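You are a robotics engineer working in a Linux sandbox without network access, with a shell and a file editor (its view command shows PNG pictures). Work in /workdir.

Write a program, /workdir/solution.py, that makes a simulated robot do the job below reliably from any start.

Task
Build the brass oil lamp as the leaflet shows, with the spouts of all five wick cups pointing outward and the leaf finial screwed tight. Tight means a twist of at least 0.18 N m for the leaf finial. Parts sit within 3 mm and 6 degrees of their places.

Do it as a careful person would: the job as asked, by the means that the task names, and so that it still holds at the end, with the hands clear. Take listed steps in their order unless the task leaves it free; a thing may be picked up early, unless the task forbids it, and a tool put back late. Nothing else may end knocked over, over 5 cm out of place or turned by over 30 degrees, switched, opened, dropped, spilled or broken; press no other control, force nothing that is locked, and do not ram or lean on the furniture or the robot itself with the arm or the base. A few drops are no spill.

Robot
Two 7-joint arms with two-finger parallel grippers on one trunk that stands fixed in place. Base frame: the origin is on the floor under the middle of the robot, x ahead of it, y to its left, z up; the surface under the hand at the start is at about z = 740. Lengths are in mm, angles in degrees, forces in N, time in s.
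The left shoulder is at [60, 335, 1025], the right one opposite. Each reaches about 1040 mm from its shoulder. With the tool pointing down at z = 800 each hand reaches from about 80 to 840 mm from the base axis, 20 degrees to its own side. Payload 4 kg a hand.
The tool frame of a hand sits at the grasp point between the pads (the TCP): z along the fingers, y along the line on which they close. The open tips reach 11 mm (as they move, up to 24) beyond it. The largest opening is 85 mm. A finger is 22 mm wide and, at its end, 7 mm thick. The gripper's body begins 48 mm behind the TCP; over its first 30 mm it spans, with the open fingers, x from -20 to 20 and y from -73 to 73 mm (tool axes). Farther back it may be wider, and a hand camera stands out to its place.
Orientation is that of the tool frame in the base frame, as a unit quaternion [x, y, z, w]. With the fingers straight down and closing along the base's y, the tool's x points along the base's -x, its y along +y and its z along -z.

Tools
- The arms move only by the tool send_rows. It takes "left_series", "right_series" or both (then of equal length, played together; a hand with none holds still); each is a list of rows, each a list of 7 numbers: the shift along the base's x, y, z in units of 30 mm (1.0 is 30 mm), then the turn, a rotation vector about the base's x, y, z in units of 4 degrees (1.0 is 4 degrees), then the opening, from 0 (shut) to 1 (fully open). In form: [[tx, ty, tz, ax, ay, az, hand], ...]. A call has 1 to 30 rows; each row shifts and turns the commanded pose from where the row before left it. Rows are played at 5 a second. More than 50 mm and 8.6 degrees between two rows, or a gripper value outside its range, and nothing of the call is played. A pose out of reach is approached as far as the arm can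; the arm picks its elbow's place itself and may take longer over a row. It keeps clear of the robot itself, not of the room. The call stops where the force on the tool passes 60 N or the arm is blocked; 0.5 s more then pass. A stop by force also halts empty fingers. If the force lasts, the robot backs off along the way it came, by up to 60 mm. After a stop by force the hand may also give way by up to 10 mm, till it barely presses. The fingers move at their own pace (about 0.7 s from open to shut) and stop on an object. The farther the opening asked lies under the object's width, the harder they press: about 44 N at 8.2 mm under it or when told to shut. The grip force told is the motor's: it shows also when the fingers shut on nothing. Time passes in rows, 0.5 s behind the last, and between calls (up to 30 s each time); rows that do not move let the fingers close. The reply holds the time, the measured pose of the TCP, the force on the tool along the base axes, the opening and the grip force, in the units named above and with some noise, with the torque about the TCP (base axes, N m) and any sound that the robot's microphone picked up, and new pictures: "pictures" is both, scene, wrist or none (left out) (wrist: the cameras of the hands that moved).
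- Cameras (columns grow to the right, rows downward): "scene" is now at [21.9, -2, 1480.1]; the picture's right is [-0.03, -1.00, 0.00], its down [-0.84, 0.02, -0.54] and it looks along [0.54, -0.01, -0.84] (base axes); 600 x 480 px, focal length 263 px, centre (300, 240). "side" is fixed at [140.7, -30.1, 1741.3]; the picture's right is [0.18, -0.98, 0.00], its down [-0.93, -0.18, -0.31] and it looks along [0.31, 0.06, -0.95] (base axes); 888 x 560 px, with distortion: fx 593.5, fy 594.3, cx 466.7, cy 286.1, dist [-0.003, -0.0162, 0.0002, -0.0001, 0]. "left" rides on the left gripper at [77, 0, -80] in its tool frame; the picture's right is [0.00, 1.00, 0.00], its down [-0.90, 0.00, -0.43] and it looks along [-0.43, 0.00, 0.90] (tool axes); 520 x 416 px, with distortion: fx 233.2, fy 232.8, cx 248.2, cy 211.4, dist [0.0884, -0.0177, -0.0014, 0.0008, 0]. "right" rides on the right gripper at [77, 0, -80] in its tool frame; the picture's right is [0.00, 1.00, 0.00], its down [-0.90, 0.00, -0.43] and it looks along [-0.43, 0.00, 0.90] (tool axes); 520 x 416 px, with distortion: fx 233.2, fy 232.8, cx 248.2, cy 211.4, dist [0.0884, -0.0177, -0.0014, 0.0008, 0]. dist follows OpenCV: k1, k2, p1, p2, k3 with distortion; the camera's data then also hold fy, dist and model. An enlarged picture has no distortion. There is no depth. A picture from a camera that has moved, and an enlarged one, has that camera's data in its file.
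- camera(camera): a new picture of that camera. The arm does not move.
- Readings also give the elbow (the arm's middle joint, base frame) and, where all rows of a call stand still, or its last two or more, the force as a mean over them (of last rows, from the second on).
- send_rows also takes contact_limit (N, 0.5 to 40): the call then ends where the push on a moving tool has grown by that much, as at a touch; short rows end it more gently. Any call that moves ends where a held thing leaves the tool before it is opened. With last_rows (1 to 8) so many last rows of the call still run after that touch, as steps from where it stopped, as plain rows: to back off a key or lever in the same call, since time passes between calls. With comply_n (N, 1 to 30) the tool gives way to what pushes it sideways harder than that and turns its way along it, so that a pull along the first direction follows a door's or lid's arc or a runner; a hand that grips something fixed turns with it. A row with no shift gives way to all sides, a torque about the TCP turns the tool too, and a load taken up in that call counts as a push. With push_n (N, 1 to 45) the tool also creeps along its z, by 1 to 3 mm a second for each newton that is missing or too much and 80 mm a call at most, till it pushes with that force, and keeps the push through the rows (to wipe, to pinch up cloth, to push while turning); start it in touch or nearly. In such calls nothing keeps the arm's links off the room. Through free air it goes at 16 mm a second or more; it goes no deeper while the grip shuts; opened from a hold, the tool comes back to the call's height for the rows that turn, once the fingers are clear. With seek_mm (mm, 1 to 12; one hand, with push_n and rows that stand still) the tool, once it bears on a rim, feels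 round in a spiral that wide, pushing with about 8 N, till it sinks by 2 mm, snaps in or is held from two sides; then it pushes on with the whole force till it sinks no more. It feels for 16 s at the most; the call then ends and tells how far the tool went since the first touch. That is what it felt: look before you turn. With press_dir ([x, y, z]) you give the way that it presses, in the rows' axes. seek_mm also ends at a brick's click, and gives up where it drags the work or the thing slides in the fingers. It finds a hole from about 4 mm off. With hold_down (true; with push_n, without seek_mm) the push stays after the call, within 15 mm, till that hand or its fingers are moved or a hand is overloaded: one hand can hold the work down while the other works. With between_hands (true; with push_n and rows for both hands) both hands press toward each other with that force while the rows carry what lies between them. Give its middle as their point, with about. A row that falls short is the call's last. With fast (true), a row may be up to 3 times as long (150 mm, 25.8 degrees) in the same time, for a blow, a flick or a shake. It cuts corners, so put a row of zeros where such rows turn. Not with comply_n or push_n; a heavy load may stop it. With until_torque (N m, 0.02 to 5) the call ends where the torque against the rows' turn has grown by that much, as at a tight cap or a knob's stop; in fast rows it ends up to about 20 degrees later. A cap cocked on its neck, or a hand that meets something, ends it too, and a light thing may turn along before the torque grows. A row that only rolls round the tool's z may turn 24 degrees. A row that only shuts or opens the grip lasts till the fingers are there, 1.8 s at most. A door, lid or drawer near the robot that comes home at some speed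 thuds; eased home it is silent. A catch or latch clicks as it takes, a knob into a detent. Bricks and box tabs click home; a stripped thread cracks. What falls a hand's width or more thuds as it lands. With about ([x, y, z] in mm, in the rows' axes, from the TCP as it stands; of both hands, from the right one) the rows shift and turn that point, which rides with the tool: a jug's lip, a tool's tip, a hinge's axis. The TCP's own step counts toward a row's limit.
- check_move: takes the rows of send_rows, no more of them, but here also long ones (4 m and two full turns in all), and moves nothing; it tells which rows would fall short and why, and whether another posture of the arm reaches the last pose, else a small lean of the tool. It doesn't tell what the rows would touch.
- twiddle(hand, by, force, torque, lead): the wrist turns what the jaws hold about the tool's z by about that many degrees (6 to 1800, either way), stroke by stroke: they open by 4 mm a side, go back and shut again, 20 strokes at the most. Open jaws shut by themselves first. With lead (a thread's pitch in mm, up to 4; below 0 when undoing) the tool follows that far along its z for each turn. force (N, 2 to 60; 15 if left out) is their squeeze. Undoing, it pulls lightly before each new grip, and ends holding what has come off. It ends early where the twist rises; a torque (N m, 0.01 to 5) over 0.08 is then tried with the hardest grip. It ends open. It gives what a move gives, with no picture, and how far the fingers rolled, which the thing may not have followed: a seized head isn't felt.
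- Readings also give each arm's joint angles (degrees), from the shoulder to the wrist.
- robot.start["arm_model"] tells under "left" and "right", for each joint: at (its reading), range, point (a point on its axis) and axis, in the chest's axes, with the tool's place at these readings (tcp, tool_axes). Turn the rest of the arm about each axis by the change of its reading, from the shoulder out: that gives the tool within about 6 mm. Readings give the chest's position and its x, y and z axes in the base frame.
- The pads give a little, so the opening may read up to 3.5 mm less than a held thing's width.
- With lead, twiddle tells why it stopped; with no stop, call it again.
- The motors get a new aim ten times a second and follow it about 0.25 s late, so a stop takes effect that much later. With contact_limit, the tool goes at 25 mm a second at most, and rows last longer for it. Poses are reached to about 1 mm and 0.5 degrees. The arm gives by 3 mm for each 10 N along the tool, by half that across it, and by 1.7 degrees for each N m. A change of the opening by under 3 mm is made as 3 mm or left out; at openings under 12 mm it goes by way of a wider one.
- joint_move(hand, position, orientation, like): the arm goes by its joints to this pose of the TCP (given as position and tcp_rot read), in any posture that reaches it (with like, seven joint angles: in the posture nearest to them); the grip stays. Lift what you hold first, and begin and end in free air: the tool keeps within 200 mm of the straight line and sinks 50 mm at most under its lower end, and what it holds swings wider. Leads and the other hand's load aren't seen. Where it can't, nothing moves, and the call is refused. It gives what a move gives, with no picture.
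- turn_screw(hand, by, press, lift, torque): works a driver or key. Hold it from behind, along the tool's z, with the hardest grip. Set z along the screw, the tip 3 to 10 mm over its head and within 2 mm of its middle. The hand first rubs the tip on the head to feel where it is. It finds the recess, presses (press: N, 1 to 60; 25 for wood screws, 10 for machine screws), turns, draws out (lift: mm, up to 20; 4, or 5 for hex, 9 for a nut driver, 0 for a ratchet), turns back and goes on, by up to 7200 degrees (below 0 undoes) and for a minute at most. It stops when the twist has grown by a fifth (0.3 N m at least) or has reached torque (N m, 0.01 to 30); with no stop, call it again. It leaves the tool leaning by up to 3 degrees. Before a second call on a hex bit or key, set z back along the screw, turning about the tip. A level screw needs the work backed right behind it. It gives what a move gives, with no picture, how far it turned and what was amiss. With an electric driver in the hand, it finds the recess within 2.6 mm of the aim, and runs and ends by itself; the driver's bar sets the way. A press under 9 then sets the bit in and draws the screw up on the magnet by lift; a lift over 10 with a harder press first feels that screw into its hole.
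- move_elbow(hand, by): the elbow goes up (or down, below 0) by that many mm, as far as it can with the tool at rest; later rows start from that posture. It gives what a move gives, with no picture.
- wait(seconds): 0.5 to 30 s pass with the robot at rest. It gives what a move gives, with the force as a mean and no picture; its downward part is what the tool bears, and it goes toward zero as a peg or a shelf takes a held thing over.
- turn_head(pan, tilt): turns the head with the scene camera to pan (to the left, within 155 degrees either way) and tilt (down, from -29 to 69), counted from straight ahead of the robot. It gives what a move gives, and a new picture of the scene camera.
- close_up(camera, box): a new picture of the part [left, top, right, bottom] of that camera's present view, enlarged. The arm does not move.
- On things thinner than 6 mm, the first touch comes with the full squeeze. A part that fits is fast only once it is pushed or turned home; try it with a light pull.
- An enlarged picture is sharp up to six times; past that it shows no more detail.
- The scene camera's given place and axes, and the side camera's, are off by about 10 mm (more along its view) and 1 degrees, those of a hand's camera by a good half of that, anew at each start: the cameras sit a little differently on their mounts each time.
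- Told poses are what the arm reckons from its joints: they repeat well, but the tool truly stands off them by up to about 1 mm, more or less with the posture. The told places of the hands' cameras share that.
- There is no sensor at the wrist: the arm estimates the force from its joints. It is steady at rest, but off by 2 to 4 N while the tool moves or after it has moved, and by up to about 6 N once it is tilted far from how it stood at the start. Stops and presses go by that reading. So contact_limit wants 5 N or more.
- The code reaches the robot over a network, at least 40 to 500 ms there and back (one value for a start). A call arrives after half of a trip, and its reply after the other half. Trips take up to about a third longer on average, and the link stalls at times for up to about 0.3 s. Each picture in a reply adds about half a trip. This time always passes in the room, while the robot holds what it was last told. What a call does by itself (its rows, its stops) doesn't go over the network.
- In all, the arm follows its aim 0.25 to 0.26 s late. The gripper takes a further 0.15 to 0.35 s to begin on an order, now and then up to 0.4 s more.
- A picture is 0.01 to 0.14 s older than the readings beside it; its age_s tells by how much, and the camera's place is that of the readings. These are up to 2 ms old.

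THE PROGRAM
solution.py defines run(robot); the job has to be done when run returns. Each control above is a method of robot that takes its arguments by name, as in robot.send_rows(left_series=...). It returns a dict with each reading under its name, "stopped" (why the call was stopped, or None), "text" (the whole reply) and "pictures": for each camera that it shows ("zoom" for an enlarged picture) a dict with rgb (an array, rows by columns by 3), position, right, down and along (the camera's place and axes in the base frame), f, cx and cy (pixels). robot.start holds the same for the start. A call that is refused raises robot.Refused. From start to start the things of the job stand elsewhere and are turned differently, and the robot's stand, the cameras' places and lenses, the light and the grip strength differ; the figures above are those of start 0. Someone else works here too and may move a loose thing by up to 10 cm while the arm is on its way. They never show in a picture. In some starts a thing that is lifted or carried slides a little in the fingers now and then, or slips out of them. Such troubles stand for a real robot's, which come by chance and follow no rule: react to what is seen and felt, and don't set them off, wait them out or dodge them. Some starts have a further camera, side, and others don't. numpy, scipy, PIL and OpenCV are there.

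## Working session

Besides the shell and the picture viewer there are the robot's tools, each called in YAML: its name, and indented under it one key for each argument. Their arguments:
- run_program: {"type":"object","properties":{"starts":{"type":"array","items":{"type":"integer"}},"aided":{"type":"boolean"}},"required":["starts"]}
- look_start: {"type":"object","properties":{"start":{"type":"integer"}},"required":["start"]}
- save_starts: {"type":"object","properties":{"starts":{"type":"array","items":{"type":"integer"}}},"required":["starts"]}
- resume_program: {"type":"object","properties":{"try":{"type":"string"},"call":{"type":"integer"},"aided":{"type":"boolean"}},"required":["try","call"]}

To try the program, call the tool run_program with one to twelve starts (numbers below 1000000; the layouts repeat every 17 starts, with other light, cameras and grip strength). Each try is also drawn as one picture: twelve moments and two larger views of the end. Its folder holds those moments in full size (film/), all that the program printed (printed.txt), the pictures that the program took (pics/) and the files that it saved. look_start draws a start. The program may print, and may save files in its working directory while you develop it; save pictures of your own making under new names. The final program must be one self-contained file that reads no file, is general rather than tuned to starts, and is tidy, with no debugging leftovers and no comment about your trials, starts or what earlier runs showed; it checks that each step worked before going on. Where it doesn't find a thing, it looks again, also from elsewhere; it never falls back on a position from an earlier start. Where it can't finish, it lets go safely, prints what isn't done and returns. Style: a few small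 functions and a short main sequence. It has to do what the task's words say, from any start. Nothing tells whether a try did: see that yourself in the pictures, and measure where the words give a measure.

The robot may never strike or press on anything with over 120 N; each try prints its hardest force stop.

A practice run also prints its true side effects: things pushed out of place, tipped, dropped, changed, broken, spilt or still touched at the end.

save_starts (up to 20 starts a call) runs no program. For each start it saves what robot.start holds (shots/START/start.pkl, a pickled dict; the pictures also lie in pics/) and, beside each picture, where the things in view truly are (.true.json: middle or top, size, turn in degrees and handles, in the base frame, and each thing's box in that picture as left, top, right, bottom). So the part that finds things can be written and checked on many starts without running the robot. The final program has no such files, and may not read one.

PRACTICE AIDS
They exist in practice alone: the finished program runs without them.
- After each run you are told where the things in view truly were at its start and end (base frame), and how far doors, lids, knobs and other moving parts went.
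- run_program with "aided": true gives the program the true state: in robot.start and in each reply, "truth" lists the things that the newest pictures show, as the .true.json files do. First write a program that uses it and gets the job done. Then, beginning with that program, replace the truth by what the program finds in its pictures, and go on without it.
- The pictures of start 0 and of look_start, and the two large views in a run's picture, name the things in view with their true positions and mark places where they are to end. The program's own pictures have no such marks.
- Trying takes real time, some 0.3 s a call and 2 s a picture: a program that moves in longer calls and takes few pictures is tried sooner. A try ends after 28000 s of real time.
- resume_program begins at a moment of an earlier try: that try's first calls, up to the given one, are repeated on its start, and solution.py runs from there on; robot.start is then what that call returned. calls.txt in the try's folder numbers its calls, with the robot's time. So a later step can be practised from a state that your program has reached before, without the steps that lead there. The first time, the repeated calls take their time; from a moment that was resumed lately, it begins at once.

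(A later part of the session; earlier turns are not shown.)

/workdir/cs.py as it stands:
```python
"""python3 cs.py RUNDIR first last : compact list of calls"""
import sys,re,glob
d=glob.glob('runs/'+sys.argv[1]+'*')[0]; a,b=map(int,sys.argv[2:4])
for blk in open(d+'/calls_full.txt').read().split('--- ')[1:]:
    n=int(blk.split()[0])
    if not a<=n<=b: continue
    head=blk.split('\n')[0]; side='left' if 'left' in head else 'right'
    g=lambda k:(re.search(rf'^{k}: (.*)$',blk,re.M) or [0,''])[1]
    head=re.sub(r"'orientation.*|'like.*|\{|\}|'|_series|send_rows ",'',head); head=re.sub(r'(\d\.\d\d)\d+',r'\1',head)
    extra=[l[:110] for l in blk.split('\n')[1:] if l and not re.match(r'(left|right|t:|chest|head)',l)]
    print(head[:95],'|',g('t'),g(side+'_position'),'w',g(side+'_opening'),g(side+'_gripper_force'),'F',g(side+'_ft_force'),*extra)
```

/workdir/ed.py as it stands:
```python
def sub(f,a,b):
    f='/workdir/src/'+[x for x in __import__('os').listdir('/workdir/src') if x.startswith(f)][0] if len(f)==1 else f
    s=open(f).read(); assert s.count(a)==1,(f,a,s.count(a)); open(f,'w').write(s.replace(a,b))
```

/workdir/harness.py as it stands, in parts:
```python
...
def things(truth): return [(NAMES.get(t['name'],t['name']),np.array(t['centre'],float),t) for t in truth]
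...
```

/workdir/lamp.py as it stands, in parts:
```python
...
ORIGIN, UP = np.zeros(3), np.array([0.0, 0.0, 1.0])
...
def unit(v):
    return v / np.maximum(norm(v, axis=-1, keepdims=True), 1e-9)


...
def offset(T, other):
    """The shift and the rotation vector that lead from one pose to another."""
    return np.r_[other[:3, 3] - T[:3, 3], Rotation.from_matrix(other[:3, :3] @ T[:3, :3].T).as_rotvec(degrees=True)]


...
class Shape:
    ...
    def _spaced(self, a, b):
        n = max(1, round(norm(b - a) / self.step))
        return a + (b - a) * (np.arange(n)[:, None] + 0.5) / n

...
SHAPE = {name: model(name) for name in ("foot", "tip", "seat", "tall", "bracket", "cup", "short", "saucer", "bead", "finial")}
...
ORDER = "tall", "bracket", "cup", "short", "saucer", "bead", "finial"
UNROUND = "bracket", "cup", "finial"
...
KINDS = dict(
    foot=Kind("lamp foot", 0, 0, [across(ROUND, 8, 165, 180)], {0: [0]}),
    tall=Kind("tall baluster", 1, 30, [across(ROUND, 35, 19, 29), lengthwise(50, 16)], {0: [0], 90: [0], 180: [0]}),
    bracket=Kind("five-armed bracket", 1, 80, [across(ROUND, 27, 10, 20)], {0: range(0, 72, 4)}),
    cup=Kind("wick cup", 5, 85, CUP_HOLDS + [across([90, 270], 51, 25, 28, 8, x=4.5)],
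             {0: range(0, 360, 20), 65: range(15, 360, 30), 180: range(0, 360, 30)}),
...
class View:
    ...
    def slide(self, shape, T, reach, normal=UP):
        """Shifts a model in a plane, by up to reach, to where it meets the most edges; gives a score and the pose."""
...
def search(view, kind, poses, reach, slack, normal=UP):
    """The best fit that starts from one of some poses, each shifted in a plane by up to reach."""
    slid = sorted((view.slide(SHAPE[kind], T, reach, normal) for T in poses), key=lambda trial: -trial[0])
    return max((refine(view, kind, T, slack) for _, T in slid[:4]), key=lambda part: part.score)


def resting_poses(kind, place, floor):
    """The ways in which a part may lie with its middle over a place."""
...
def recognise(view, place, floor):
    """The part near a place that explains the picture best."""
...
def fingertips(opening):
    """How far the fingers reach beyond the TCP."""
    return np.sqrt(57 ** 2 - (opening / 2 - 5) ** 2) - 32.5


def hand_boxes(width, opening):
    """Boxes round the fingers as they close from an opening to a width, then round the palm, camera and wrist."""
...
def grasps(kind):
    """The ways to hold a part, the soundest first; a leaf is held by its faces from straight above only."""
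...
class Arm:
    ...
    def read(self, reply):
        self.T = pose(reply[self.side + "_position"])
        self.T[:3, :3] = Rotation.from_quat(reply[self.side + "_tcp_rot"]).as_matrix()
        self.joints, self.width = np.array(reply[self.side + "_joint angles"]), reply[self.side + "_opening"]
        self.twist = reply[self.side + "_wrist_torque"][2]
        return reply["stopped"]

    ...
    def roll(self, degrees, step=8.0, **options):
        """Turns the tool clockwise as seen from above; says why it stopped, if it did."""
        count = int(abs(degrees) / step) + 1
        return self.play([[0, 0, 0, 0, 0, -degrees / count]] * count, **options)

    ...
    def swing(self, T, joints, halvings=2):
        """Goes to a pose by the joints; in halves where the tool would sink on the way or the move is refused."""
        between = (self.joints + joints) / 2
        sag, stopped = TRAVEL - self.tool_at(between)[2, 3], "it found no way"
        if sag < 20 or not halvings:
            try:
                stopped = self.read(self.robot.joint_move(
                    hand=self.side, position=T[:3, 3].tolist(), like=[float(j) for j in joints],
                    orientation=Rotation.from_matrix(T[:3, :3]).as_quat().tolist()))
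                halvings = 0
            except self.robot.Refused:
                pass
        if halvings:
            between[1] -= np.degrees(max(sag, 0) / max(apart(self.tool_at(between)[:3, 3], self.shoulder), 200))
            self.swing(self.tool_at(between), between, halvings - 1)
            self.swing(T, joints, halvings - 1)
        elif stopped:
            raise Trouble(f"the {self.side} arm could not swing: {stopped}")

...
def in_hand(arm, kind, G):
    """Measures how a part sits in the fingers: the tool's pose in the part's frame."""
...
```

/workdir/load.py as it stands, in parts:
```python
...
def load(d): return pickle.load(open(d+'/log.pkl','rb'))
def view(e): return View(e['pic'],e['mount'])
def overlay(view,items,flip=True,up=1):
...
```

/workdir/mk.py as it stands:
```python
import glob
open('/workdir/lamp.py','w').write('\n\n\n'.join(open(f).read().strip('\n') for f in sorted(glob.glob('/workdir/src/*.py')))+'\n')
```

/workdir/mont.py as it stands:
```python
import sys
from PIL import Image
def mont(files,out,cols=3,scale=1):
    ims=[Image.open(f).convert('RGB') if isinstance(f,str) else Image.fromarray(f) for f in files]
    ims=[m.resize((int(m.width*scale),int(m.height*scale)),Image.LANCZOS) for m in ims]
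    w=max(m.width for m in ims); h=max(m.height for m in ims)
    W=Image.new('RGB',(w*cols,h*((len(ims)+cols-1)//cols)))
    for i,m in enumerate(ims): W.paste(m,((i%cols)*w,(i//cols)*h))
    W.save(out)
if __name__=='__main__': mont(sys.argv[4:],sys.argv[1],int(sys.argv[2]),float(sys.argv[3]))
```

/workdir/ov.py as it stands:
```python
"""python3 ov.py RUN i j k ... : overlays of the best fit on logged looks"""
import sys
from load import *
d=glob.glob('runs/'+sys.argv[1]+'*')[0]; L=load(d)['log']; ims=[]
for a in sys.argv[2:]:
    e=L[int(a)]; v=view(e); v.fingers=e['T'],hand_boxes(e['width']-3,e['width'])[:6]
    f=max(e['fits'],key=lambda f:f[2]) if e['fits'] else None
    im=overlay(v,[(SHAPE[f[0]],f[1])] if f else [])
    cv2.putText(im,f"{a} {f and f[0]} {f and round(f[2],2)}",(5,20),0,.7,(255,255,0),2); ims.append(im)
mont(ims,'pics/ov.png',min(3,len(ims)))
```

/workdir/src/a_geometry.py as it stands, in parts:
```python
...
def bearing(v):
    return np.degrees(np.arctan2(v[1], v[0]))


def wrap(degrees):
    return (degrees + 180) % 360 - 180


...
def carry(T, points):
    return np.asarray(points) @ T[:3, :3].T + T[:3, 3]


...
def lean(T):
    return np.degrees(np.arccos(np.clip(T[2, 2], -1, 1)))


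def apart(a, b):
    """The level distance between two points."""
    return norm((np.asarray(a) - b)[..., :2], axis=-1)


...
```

```bash
cd /workdir; python3 - <<'E'
from load import *
np.set_printoptions(precision=1,suppress=True,linewidth=160)
L=load('runs/022_start55')['log']
for i in (89,122,156,190):
    e=L[i]; f=max([f for f in e['fits'] if f[0]=='bracket'],key=lambda f:f[2])
    print(i,[(c.tolist(),t['yaw']) for kk,c,t in harness.things(e['truth']) if kk=='bracket'],f[1][:3,3],bearing(f[1][:3,0]), 'tool in part', carry(inv(f[1]),e['T'][:3,3])-[0,0,65], 'cam yaw',wrap(bearing(e['T'][:3,0])-bearing(f[1][:3,0]))%72, e['T'][:3,2])
seen=set()
for g in grasps('bracket'):
    if g.family[1]==0 and abs(g.family[2]) in(33,45) and g.cost<4:
        print(g.family,round(g.cost,1),g.G[:3,3],'band in tool',carry(inv(g.G),[[0,0,10],[0,0,20]])[:,[0,2]].ravel(),fingertips(27))
E
python3 ov.py 022_start55 89 191 212
```

```text
89 [([658.0, 357.0, 760.0], 11.0)] [657.5 362.6 750. ] 65.15869591587624 tool in part [ 1.9  5.  28.9] cam yaw 2.579709713403929 [ 0.4 -0.3 -0.8]
122 [([659.0, 357.0, 760.0], 13.0)] [658.3 362.2 749.9] 66.69594745552419 tool in part [-8.2  2.5 29.7] cam yaw 57.28143359160691 [ 0.4  0.6 -0.7]
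156 [([661.0, 358.0, 760.0], 10.0)] [659.8 363.2 750. ] 63.62417158661026 tool in part [-5.4  5.2 31. ] cam yaw 63.15486823164497 [ 0.5  0.2 -0.8]
190 [([661.0, 358.0, 760.0], 8.0)] [660.2 363.9 750.1] 62.061628676245725 tool in part [-4.7 -3.5 30.6] cam yaw 10.08688695607762 [-0.1  0.5 -0.8]
(0, 0, -45) 0.0 [-10.5   0.   25.5] band in tool [-3.5 18.4  3.5 11.3] 23.862664947640653
(0, 0, -33) 0.1 [-8.1  0.  27.5] band in tool [-2.7 19.1  2.7 10.7] 23.862664947640653
(0, 0, 33) 0.7 [ 5.2 -0.  29.4] band in tool [ 6.2 19.1  0.8 10.7] 23.862664947640653
(0, 0, -33) 0.7 [-5.2  0.  29.4] band in tool [-6.2 19.1 -0.8 10.7] 23.862664947640653
(0, 0, -33) 0.8 [-11.   -0.   25.6] band in tool [ 0.8 19.1  6.2 10.7] 23.862664947640653
(0, 0, -45) 0.9 [-11.9   0.   26.9] band in tool [-3.5 20.4  3.5 13.3] 23.862664947640653
(0, 0, 33) 1.0 [ 3.5 -0.  26.9] band in tool [ 6.2 16.1  0.8  7.7] 23.862664947640653
(0, 0, 45) 1.1 [ 8. -0. 28.] band in tool [ 7.  18.4 -0.  11.3] 23.862664947640653
(0, 0, -45) 1.1 [-13.  -0.  23.] band in tool [-0.  18.4  7.  11.3] 23.862664947640653
(0, 0, -45) 1.1 [-8.  0. 28.] band in tool [-7.  18.4  0.  11.3] 23.862664947640653
(0, 0, -33) 1.3 [-9.2  0.  29.1] band in tool [-2.7 21.1  2.7 12.7] 23.862664947640653
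(0, 0, 45) 1.4 [ 5.9 -0.  25.9] band in tool [ 7.  15.4 -0.   8.3] 23.862664947640653
(0, 0, 45) 1.5 [ 9.4 -0.  29.4] band in tool [ 7.  20.4 -0.  13.3] 23.862664947640653
(0, 0, -45) 1.5 [-9.4  0.  29.4] band in tool [-7.  20.4  0.  13.3] 23.862664947640653
(0, 0, -33) 1.9 [-6.2  0.  31. ] band in tool [-6.2 21.1 -0.8 12.7] 23.862664947640653
(0, 0, 33) 1.9 [ 6.2 -0.  31. ] band in tool [ 6.2 21.1  0.8 12.7] 23.862664947640653
(0, 0, -33) 2.0 [-12.1  -0.   27.2] band in tool [ 0.8 21.1  6.2 12.7] 23.862664947640653
(0, 0, -45) 2.0 [-14.4  -0.   24.4] band in tool [-0.  20.4  7.  13.3] 23.862664947640653
(0, 0, 45) 2.9 [13.3  0.  28.3] band in tool [ 3.5 22.4 -3.5 15.3] 23.862664947640653
(0, 0, -45) 2.9 [-13.3   0.   28.3] band in tool [-3.5 22.4  3.5 15.3] 23.862664947640653
(0, 0, -33) 3.4 [-10.3   0.   30.8] band in tool [-2.7 23.1  2.7 14.7] 23.862664947640653
(0, 0, 45) 3.5 [10.9 -0.  30.8] band in tool [ 7.  22.4 -0.  15.3] 23.862664947640653
(0, 0, -45) 3.5 [-10.9   0.   30.8] band in tool [-7.  22.4  0.  15.3] 23.862664947640653
```

View /workdir/pics/ov.png

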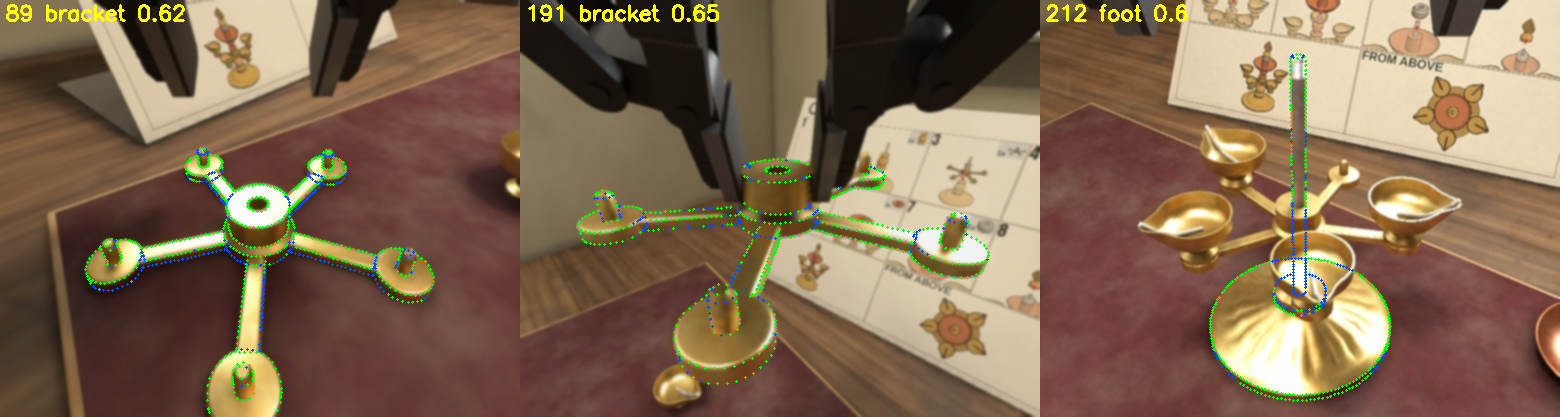

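```bash
cd /workdir; python3 - <<'E'
from load import *
L=load('runs/022_start55')['log']
ids=[i for i in range(213,len(L)) if apart(L[i]['point'],[429,-299,0])<35 and L[i]['radius']<100]
print(ids,len(L)); open('/tmp/ids','w').write(' '.join(map(str,ids[:6])))
E
python3 ov.py 022_start55 $(cat /tmp/ids)
```

```text
[235, 236, 245, 294, 319, 328, 378] 386
```

View /workdir/pics/ov.png

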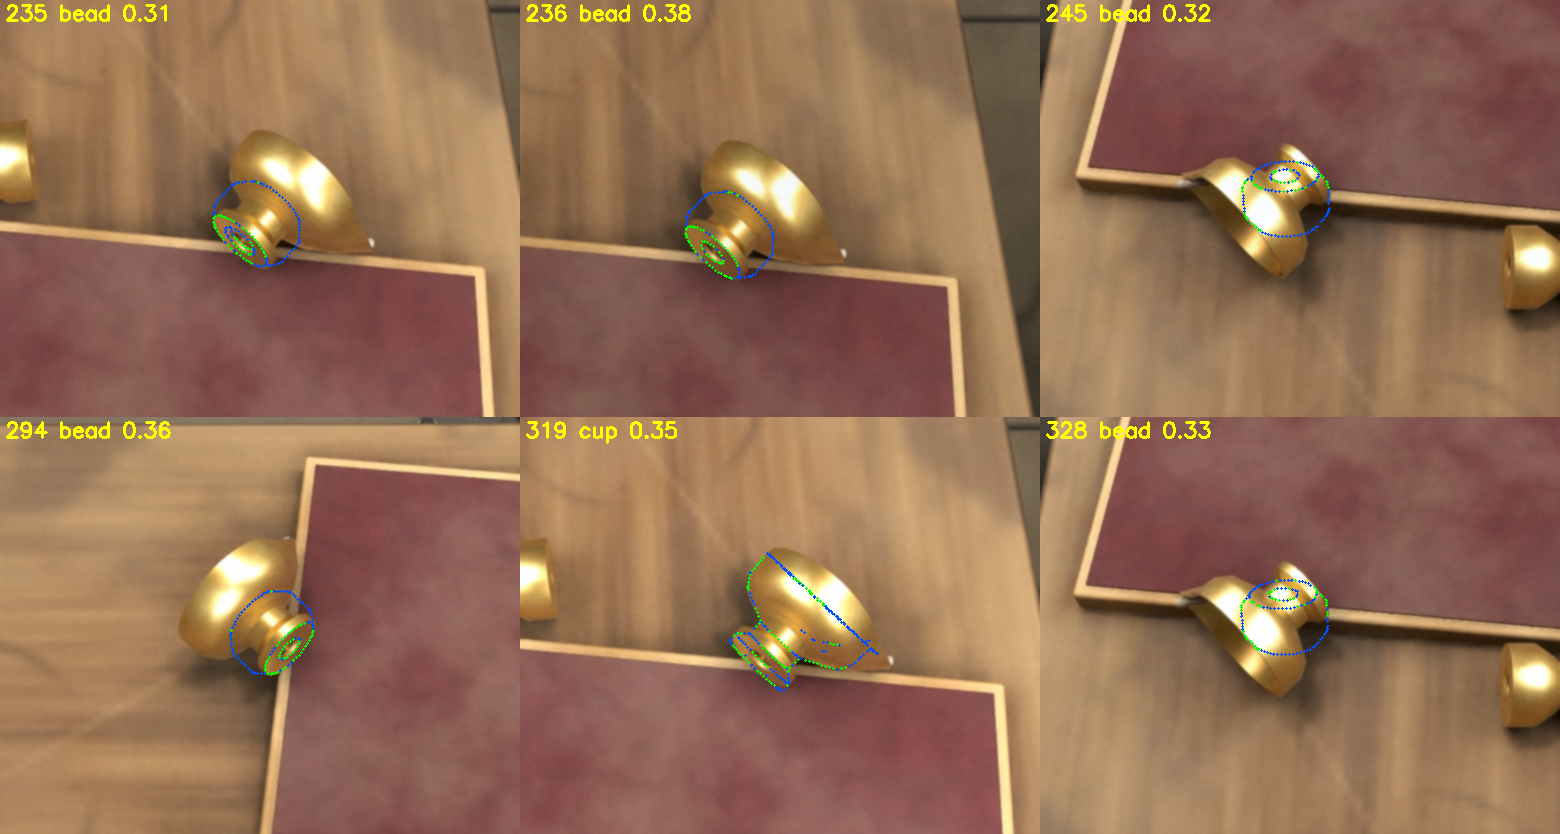

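```bash
cd /workdir
python3 - <<'E'
import re
for s,a in(('51',680),('52',478),('53',482)):
    out=[];prev=None
    for blk in open(f'runs/022_start{s}/calls_full.txt').read().split('--- ')[1:]:
        n=int(blk.split()[0]); head=blk.split('\n')[0]; side='left' if 'left' in head else 'right'
        if n<a: continue
        g=lambda k:eval(re.search(rf'^{side}_{k}: (.*)$',blk,re.M)[1])
        cur=(g('wrist_torque')[2],g('opening'),g('position')[2],g('ft_force'))
        if prev and prev[1]<8 and cur[1]>40: out.append(f"{prev[0]}>{cur[0]} w{prev[1]} F{prev[3][0]:.0f},{prev[3][1]:.0f},{prev[3][2]:.0f}")
        prev=cur
    print(s,' | '.join(out))
E
grep -A12 "^#666" runs/022_start51/full.txt | cut -c1-140;  grep -A5 "^#463" runs/022_start52/full.txt | cut -c1-140; grep "insp" runs/022_start51/full.txt | grep yaw
```

```text
51 0.0>-0.05 w5.2 F-4,2,-1 | 0.06>0.13 w4.8 F-2,1,1 | 0.07>-0.03 w4.8 F-3,2,1 | 0.06>0.05 w5.2 F-5,0,3 | 0.09>0.1 w4.8 F-4,2,0 | 0.07>0.1 w5.2 F-4,1,1 | 0.05>-0.02 w4.8 F-1,1,2 | 0.02>0.03 w5.2 F-0,5,0 | 0.06>0.08 w4.8 F-1,0,2 | -0.01>-0.05 w5.2 F1,4,-3 | 0.18>0.18 w4.8 F-1,-1,1 | 0.07>0.08 w5.2 F-0,1,1 | 0.25>0.05 w5.2 F-1,1,-4 | 0.38>0.09 w5.2 F-1,0,0
52 0.04>0.03 w5.2 F1,6,1 | 0.11>0.13 w4.9 F-1,4,1 | 0.15>0.1 w5.2 F-1,6,1 | 0.01>0.04 w4.9 F1,7,1 | -0.01>-0.04 w5.2 F-2,5,-0 | 0.07>-0.07 w4.9 F-2,2,-1 | -0.02>-0.03 w5.2 F1,7,1 | 0.17>0.12 w4.9 F-2,6,0 | 0.08>-0.03 w5.2 F-0,4,1 | 0.01>-0.03 w4.9 F-1,5,2 | 0.13>-0.03 w5.2 F1,3,1 | 0.18>-0.11 w5.2 F1,4,0
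53 0.04>0.01 w4.8 F-4,-1,-0 | -0.02>0.0 w5.3 F-4,-4,2 | 0.03>-0.02 w4.8 F-2,-4,1 | 0.02>0.02 w5.3 F-3,-2,-0 | 0.04>0.03 w4.8 F-2,-6,0 | 0.06>0.13 w5.3 F-3,-3,0 | -0.02>-0.05 w4.8 F-3,-4,1 | 0.04>0.07 w5.3 F-2,-5,0 | 0.03>0.01 w4.8 F-3,-3,-1 | 0.05>0.03 w5.3 F-4,-4,0 | -0.16>-0.18 w4.8 F-2,-4,0 | 0.15>0.07 w5.3 F-1,-2,-0 | 0.51>0.16 w5.3 F1,-3,1
#666 t1275 finial/0 rS(0,-0) c3 w5g0
 loc[212] True finial 0.63 l0.0 err[ 0.6 -0.5  0.6] t0 y-129.0
 hand[213] w4.8 0.72 d[ 0.7 -0.3  2.   0.8  3.3  1.3] l3.4 err[0.7 1.1 1.9] t0 y15.0
 tip[214] 0.71 d[-0.9 -0.5  0.2]
  stop z-aim 8.9 step1.0 F[0.5 0.4 0.1] stopped in row 10 (right hand): the forc
 screwed False 11.9 tw0.04-0.23 j[ 40.9  22.4  -2.2  88.1   1.9  66.2 151.4]
 hand[215] w4.8 0.75 d[ 0.1 -0.7  2.4  1.3 -1.3 -0.3] l1.6 err[-1.  -0.2  1.5] t0 y15.0
 tip[216] 0.72 d[-0.8 -0.7  0.3]
  stop z-aim 6.6 step1.0 F[0.5 1.4 0.7] stopped in row 13 (right hand): the forc
  roll 180 z992.4 tw0.0 j7 143 stopped in row 3 (right hand): the torque gre
  roll 5 z992.4 tw0.06 j7 139 
  roll 180 z985.5 tw-0.14 j7 138 stopped in row 3 (right hand): the torque gre
  roll 5 z985.5 tw0.38 j7 134 
#463 t966 finial/0 lS(-0,-0) c3 w5g0
 loc[104] True finial 0.66 l0.0 err[ 0.8 -0.1  1. ] t0 y-142.0
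 hand[105] w4.9 0.66 d[-0.9  0.3 -0.8  0.8 -2.6 -1.2] l2.6 err[0.9 1.3 1.1] t0 y-75.0
 tip[106] 0.70 d[0.5 0.2 0.3]
  stop z-aim 6.4 step1.0 F[0.4 4.4 2.1] stopped in row 12 (left hand): the force
 screwed True 3.0 tw0.18--0.11 j[ 15.2  27.1 -35.1  88.3  14.7  67.5  22.8]
 insp[134] True 0.78 d[ 0.6 -1.1  0.9] l1.2 yaw-1.5
 insp[138] False 0.80 d[0. 0. 0.] l4.3 yaw-4.1
 insp[142] False 0.78 d[0. 0. 0.] l4.4 yaw-9.7
 insp[146] True 0.80 d[-0.3 -0.4 -0.9] l4.4 yaw-3.3
 insp[150] True 0.78 d[ 0.4 -0.5  1. ] l1.5 yaw-1.0
 insp[188] False 0.83 d[0. 0. 0.] l0.7 yaw6.7
 insp[192] True 0.81 d[-0.6  0.2  0.7] l0.8 yaw0.2
 insp[199] True 0.86 d[-0.6 -0.4  1.6] l0.7 yaw0.4
```

```bash
cd /workdir; python3 - <<'E'
from load import *
np.set_printoptions(precision=2,suppress=True,linewidth=160)
ims=[]
for d,i in(('022_start51',213),('022_start52',105),('022_start53',122)):
    e=load('runs/'+d)['log'][i]; v=view(e); v.fingers=e['T'],hand_boxes(e['width']-3,e['width'])[:6]
    print(d,[(round(f[2],2),round(lean(f[1]),1)) for f in e['fits']].__repr__().replace('np.float64',''))
    f=max(e['fits'][:4],key=lambda f:f[2]); ims.append(overlay(v,[(SHAPE[f[0]],f[1])],up=2)[100:732,220:820])
mont(ims,'pics/ov.png',3)
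E
```

```text
022_start51 [((0.66), (0.1)), ((0.66), (0.1)), ((0.66), (0.1)), ((0.66), (0.1)), ((0.69), (1.2)), ((0.71), (1.3)), ((0.7), (1.2)), ((0.67), (1.3)), ((0.72), (3.4)), ((0.71), (6.5)), ((0.69), (1.2)), ((0.71), (6.4))]
022_start52 [((0.53), (0.1)), ((0.56), (0.1)), ((0.53), (0.1)), ((0.58), (0.1)), ((0.64), (2.1)), ((0.66), (2.6)), ((0.66), (0.9)), ((0.65), (1.8)), ((0.64), (2.1)), ((0.62), (3.2)), ((0.6), (5.2)), ((0.66), (2.6))]
022_start53 [((0.69), (0.2)), ((0.7), (0.2)), ((0.69), (0.2)), ((0.69), (0.2)), ((0.72), (0.2)), ((0.73), (1.4)), ((0.73), (1.2)), ((0.68), (0.5)), ((0.69), (2.5)), ((0.71), (4.9)), ((0.73), (2.8)), ((0.72), (4.6))]
```

View /workdir/pics/ov.png

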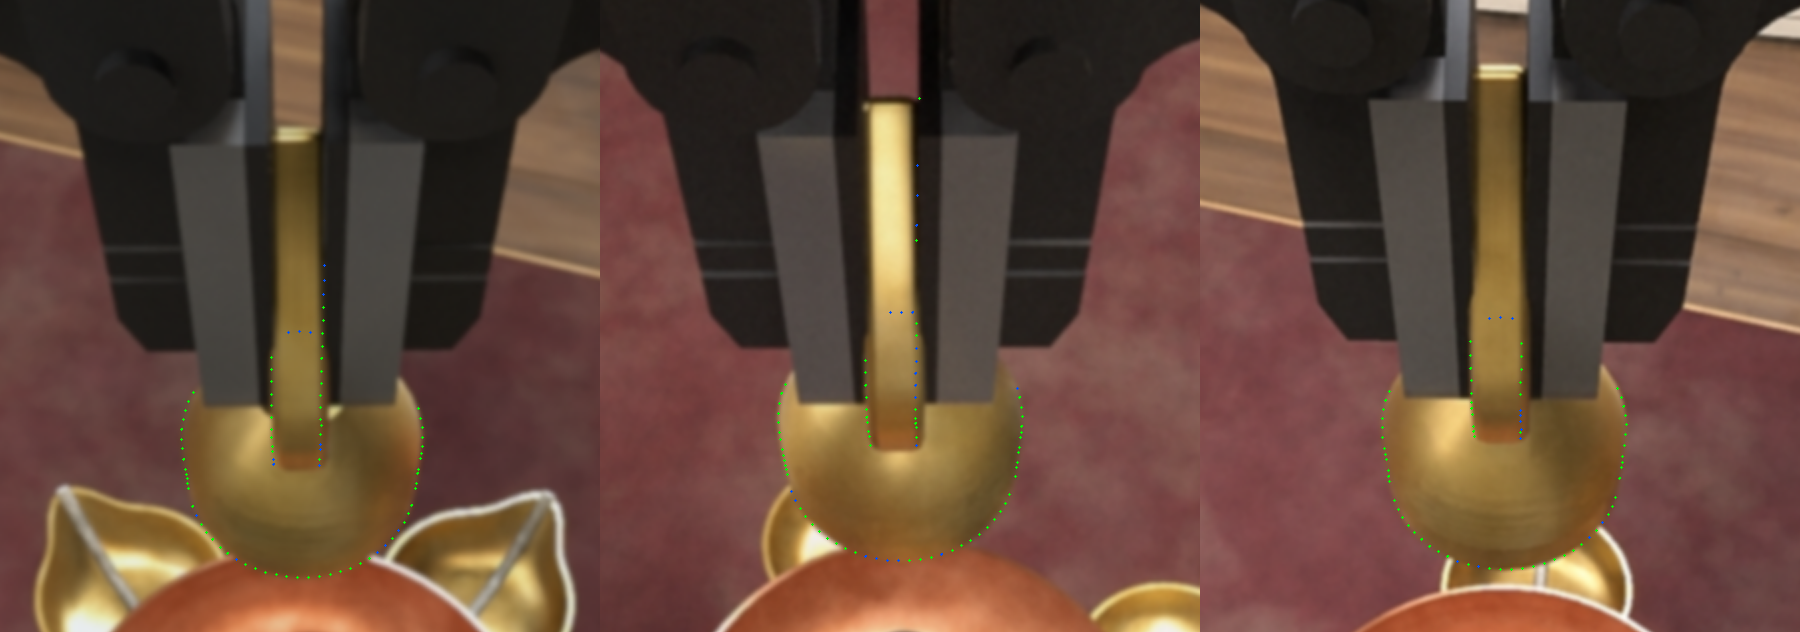

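```bash
cd /workdir; python3 - <<'E'
from ed import sub
sub('b','''            yield np.c_[points, np.tile([*R @ along, *R @ face, *R @ np.cross(along, UP), 1], (len(points), 1))]
''','''            yield np.c_[points, np.tile([*R @ along, *R @ face, *R @ np.cross(along, UP), 1], (len(points), 1))]
        for a, b, c in zip(np.roll(corners, 1, 0), corners, np.roll(corners, -1, 0)):
            points, sides = carry(place, self._spaced(b - half * UP, b + half * UP)), np.cross(unit(np.diff([a, b, c], axis=0)), UP)
            yield np.c_[points, np.tile([*R @ UP, *R @ sides[0], *R @ sides[1], 0], (len(points), 1))]
''')
sub('d','hand_boxes(self.width - 3, self.width)[:6]','hand_boxes(max(self.width - 3, 4.5), self.width)[:6]')
E
python3 mk.py; sed -i "s/hand_boxes(e\['width'\]-3,/hand_boxes(max(e['width']-3,4.5),/" ov.py; cat > t5.py <<'E'
"""replays in_hand on logged looks of the finial"""
from load import *
import lamp
np.set_printoptions(precision=1,suppress=True,linewidth=160)
class A:
    holding=True
    def __init__(s,e): s.e=e; s.T=e['T']
    def look(s,*a):
        v=view(s.e); v.fingers=s.T,hand_boxes(max(s.e['width']-3,4.5),s.e['width'])[:6]; s.v=v; return v
rec=[]; r0=lamp.refine
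def rr(*a):
    p=r0(*a); rec.append(p); return p
lamp.refine=rr
ims=[]
for d,i in(('022_start51',213),('022_start51',215),('022_start52',105),('022_start53',122),('019_start12',1),('020_start12',1)):
    e=load('runs/'+d)['log'][i]; a=A(e); rec.clear()
    T0=max(e['fits'][:4],key=lambda f:f[2])[1]; T0[:3,3]=e['point']-T0[:3,:3]@SHAPE['finial'].middle
    G=in_hand(a,'finial',inv(T0)@e['T']); T=e['T']@inv(G)
    print(d,' '.join(f"{p.score:.2f}/{lean(p.T):.1f}" for p in rec),'->',offset(T0,T),'base in tool',inv(G)[:3,3])
    ims.append(overlay(a.v,[(SHAPE['finial'],T)],up=2)[100:732,320:720])
mont(ims[1:5],'pics/ov.png',4)
E
python3 t5.py
```

```text
022_start51 0.59/0.1 0.59/0.1 0.58/0.1 0.59/0.1 0.61/0.3 0.61/0.3 0.61/0.3 0.61/0.3 0.52/15.8 0.52/10.3 0.42/45.7 0.61/0.3 -> [ 0.1 -0.2 -2.8  0.  -0.   0.2] base in tool [ 0.2  0.3 52. ]
022_start51 0.61/0.3 0.61/0.3 0.62/0.3 0.61/0.3 0.60/0.4 0.63/0.4 0.60/0.4 0.62/0.4 0.49/16.4 0.60/0.4 0.55/10.4 0.54/10.5 -> [ 0.3 -0.5 -3.   0.  -0.   0.5] base in tool [ 0.1 -0.1 52.2]
022_start52 0.60/0.1 0.60/0.1 0.61/0.1 0.61/0.1 0.63/0.9 0.63/0.9 0.62/0.9 0.62/0.5 0.63/0.9 0.33/46.8 0.63/0.9 0.54/33.7 -> [ 0.7 -1.1 -0.4  0.  -0.   3.1] base in tool [-1.2  0.3 50.7]
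022_start53 0.60/0.2 0.61/0.2 0.61/0.2 0.60/0.2 0.65/0.8 0.67/1.0 0.66/0.8 0.66/0.8 0.60/6.3 0.65/0.8 0.57/8.8 0.56/31.6 -> [ 0.1 -0.4  0.5 -0.4 -0.7  1.8] base in tool [ 0.2 -0.1 48.6]
019_start12 0.60/0.2 0.59/0.2 0.49/0.2 0.60/0.2 0.65/1.1 0.64/1.1 0.54/0.9 0.62/1.1 0.56/4.6 0.56/11.4 0.55/11.4 0.65/1.1 -> [-0.3  0.2 -0.8 -0.   0.  -1.8] base in tool [-0.2 -0.2 49.9]
020_start12 0.57/0.1 0.47/0.1 0.57/0.1 0.58/0.1 0.55/1.0 0.49/0.9 0.59/1.0 0.59/1.0 0.56/11.2 0.55/1.0 0.55/11.1 0.56/11.2 -> [-1.  -0.1 -0.5  0.  -0.  -3.2] base in tool [ 0.  -0.2 49.4]
```

View /workdir/pics/ov.png

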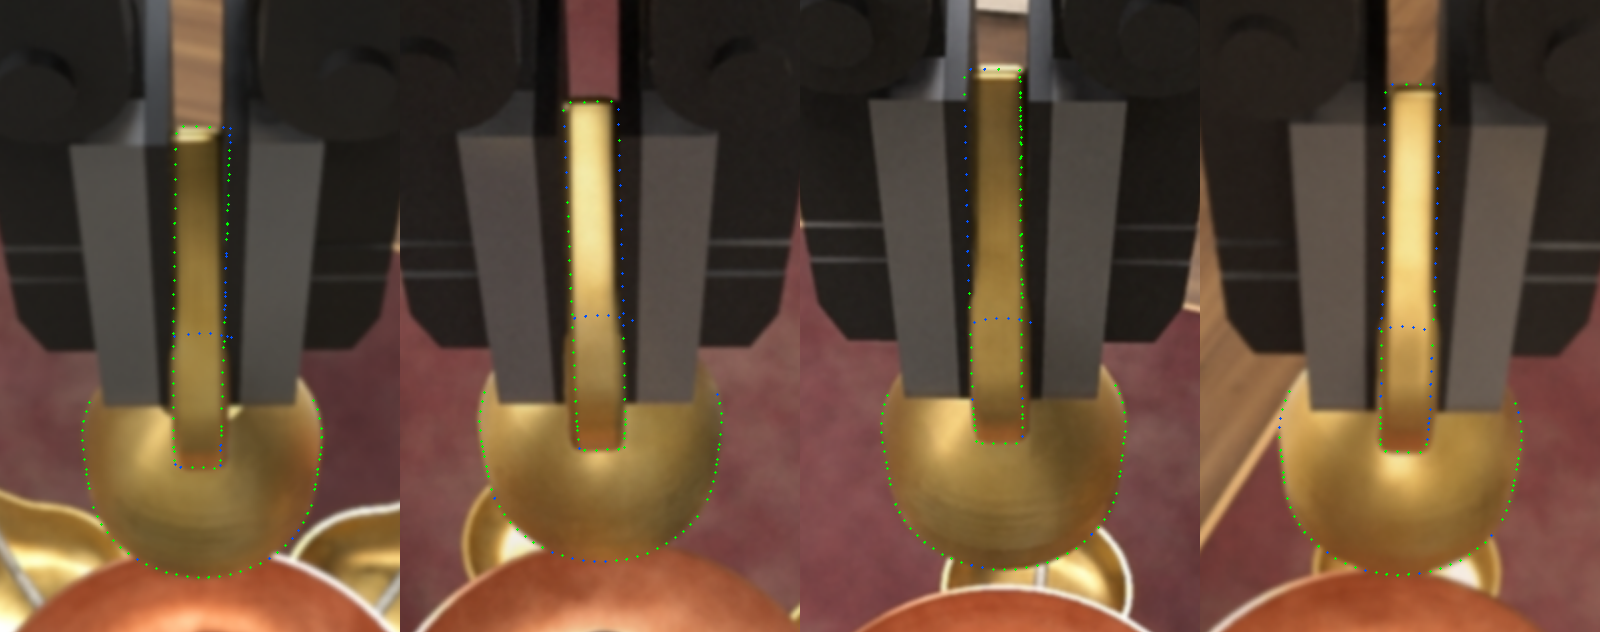

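```bash
cd /workdir; python3 - <<'E'
from load import *
import re
np.set_printoptions(precision=2,suppress=True,linewidth=160)
for d,k,ids in(('022_start55','short',(71,)),('022_start51','short',(100,110)),('022_start51','cup',(185,194))):
    L=load('runs/'+d)['log']
    for i in ids: print(d,i,[(c.tolist(),t['tilt']) for kk,c,t in harness.things(L[i]['truth']) if kk==k and c[2]<800])
B={int(b.split()[0]):b for b in open('runs/022_start51/calls_full.txt').read().split('--- ')[1:]}
J=lambda n:np.array(eval(re.search(r'^left_joint angles: (.*)$',B[n],re.M)[1]))
like=np.array(eval(re.search(r"'like': (\[.*?\])",B[460].replace('np.float64',''))[1]))
print(J(459),J(460),like,(J(460)-J(459))/(like-J(459)),sep='\n')
errs=[]
for n,b in B.items():
    if 'joint_move' in b.split('\n')[0] and 'stopped' not in b and 'joint angles' in b:
        s='left' if "'left'" in b.split('\n')[0] else 'right'
        errs.append(abs(np.array(eval(re.search(rf'^{s}_joint angles: (.*)$',b,re.M)[1]))-eval(re.search(r"'like': (\[.*?\])",b)[1])).max())
print(np.percentile(errs,[50,90,100]))
print([b.split('\n')[1][:200] for b in B.values() if 'joint_move' in b.split('\n')[0] and 'joint angles' not in b])
E
python3 cs.py 022_start51 460 464 | cut -c1-200; cat off.py
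```

```text
022_start55 71 [([372.0, -131.0, 757.0], 109)]
022_start51 100 [([593.0, -119.0, 770.0], 0)]
022_start51 110 [([593.0, -119.0, 770.0], 0)]
022_start51 185 [([479.0, 268.0, 770.0], 66), ([374.0, -314.0, 765.0], 0)]
022_start51 194 []
[ 4.  14.4 -2.8 91.9  1.  73.8 -7.5]
[  9.9  16.6  -2.8  88.5   1.1  75.  -22.1]
[ 38.13  26.62  -0.    73.76   0.02  79.96 -87.09]
[ 0.17  0.18  0.    0.19 -0.1   0.19  0.18]
[1.3  2.98 5.3 ]
['None']
460 joint_move hand: left, position: [450.21, 28.87, 1035.0],  | 883.9 [473.4, 242.5, 1036.6] w 5.2 1.4 F [2.0, 0.2, 0.2] heard: thud stopped (left hand): the held thing left the tool; the commanded p
461 joint_move hand: left, position: [462.9, 286.6, 1035.0],  | 885.4 [463.2, 286.2, 1035.0] w 0.0 34.6 F [-0.2, -1.0, -0.7]
462 left: (6, [-0.01, 0.01, -5.95, 0.03, 0.0, 0.0, 0.0]) | 887.2 [462.4, 287.0, 855.8] w 0.0 34.3 F [1.2, 1.2, -0.7]
463 left: (30, [0.0, 0.0, -1.99, 0.0, 0.0, 0.0, 0.0]), contact_limit: 8 | 893.2 [463.0, 287.4, 807.7] w 0.0 34.7 F [1.3, 1.1, 1.5] stopped in row 27 (left hand): the force on the tool changed by as mu
464 left: (1, [0.0, 0.0, 0.0, 0.0, 0.0, 0.0, 0.66]) | 894.8 [462.1, 287.4, 808.1] w 56.8 0.1 F [0.0, 0.2, -0.9]
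"""offline planner test on the true layouts"""
import os; os.environ['OMP_NUM_THREADS']=os.environ['OPENBLAS_NUM_THREADS']='1'
from load import *
import json,sys,time
class R: pass
def bench(n,cls=None):
    r=R(); r.start=pickle.load(open(f'shots/{n}/start.pkl','rb')); b=(cls or Planner)(r); th={}
    for m in (n,):
        for f in sorted(glob.glob(f'shots/{m}/pics/*.true.json')):
            for t in json.load(open(f))['things']: th[(t['name'],tuple(t['centre']))]=t
    T=harness.things(th.values())
    for k,c,t in T:
        if k=='board': b.board=pose([*c[:2],750],t['yaw']+90); b.arms[0].wall=c[1]+420
    b.leaflet=pose([230,0,-10])
    for k,c,t in T:
        if k=='leaflet': b.leaflet=inv(b.board)@pose([*c[:2],740],t['yaw']+90)@pose([-96,0,0])
        elif k=='foot': b.foot=Part('foot',pose([*c[:2],750]),1,True)
        elif k!='board':
            P=truth_pose(k,c,t)
            if k=='cup' and t['tilt']>40:
                P=pose(c,np.random.uniform(0,360),65,np.random.uniform(45,315))@pose(-SHAPE[k].middle)
            if k=='bracket': P=pose([*c[:2],750],t['yaw']+90)
            if k=='cup' and t['tilt']==0: P[2,3]-=1
            if t['tilt']>10: cl=carry(P,SHAPE[k].cloud); P=shifted(P,-UP*(cl[:,2]-b.floor(cl,-3)).min())
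            b.parts.append(levelled(Part(k,P,1)))
    for a in b.arms: a.joints=PARKED.copy()
    return b
def tilt(T): return np.degrees(np.arctan2(T[2,0]*-1,-T[2,2]))
def show(m): return f"{m.part.kind[:3]}{lean(m.part.T):.0f}:{m.arm.side[0]}{'SUL'[m.goal]}({tilt(m.part.T@m.grasp.G):.0f},{tilt(m.target@m.grasp.G):.0f})c{m.cost:.0f}"+(f"w{m.grasp.width}g{m.grasp.cost:.0f}+{m.target[2,3]-750:.0f}" if lean(m.part.T)>10 else "")
def sim(n):
    np.random.seed(n); b=bench(n); t0=time.time(); s=b.foot_spot(); out=[f'L{n} foot {(s-b.foot.T[:3,3])[:2]}']
    if apart(s,b.foot.middle)>1:
        m=b.plan(b.foot,UPRIGHT,targets=[(0,pose(s))]); out.append(show(m) if m else 'NOFOOT'); b.foot.T=pose(s)
    for _ in range(12):
        m=b.tidying_move()
        if not m: break
        out.append(show(m)); m.part.T=m.target
        m.part.laid=m.goal==LYING
        if m.part.kind=='finial' and m.goal==LYING: m.part.T=min((T for T in resting_poses('finial',m.part.middle,FELT) if lean(T)>100),key=lambda T:norm(T[:3,2]-m.target[:3,2]))
        m.part.T=levelled(m.part).T
        for a in b.arms: a.joints=PARKED+(a is m.arm)*50
    out.append('|')
    for kind in list(KINDS)[1:]:
        for i in range(KINDS[kind].count):
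            for _ in range(4):
                m=b.next_move(kind)
                if m is None: out.append('NONE '+kind); break
                out+=[show(m)]*bool(m.goal or m.cost>17); m.part.T=m.target
                for a in b.arms: a.joints=PARKED+(a is m.arm)*50
                if m.goal==SEAT: m.part.fitted=True; break
            else: out.append('LOOP')
    return ' '.join(out)+f' {time.time()-t0:.0f}s'
if __name__=='__main__':
    import multiprocessing as mp
    t0=time.time(); print({k:len(grasps(k)) for k in KINDS},time.time()-t0)
    for o in mp.Pool(2).imap(sim,[int(a) for a in sys.argv[1:]] or range(17)): print(o,flush=True)
```

```bash
cd /workdir; cp -r src /tmp/src_022; python3 - <<'E'
from ed import sub
# any-pose recognition
sub('c','''def resting_poses(kind, place, floor):
    """The ways in which a part may lie with its middle over a place."""
    shape = SHAPE[kind]
    for tilt, spins in KINDS[kind].rests.items():
''','''def resting_poses(kind, place, floor, propped=False):
    """The ways in which a part may lie with its middle over a place: on a flat floor, or also propped on something."""
    shape = SHAPE[kind]
    leans = dict.fromkeys(range(18, 163, 18), range(0, 360, 50) if kind in UNROUND else [0]) if propped else {}
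    for tilt, spins in {**leans, **KINDS[kind].rests}.items():
''')
sub('c','''def recognise(view, place, floor):
    """The part near a place that explains the picture best."""
    trials = []
    for kind in ORDER:
        tried = [view.slide(SHAPE[kind], T, max(20, SHAPE[kind].radius / 2)) for T in resting_poses(kind, place, floor)]
''','''def recognise(view, place, floor, kinds=ORDER, propped=False):
    """The part near a place that explains the picture best."""
    trials = []
    for kind in kinds:
        poses = resting_poses(kind, place, floor, propped)
        tried = [view.slide(SHAPE[kind], T, max(20, SHAPE[kind].radius / 2)) for T in poses]
''')
E
python3 mk.py; cat > t6.py <<'E'
import os; os.environ['OMP_NUM_THREADS']=os.environ['OPENBLAS_NUM_THREADS']='1'
from load import *
import time
np.set_printoptions(precision=1,suppress=True,linewidth=160)
L=load('runs/022_start55')['log']; ims=[]
for i in (235,236,245,294,319,328):
    e=L[i]; v=view(e); t0=time.time()
    p=recognise(v,e['point'],740,['cup'],True)
    print(i,round(p.score,2),round(lean(p.T)),p.middle,round(time.time()-t0,1)); ims.append(overlay(v,[(SHAPE['cup'],p.T)]))
mont(ims,'pics/ov.png',3)
E
python3 t6.py
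```

```text
235 0.65 90 [ 433.  -301.   762.9] 5.4
236 0.65 90 [ 433.1 -300.9  763.3] 5.5
245 0.69 91 [ 433.1 -301.7  761.3] 5.6
294 0.66 90 [ 433.4 -301.7  762.7] 5.4
319 0.68 90 [ 432.8 -301.2  763.4] 5.5
328 0.69 91 [ 433.1 -302.   761.4] 5.2
```

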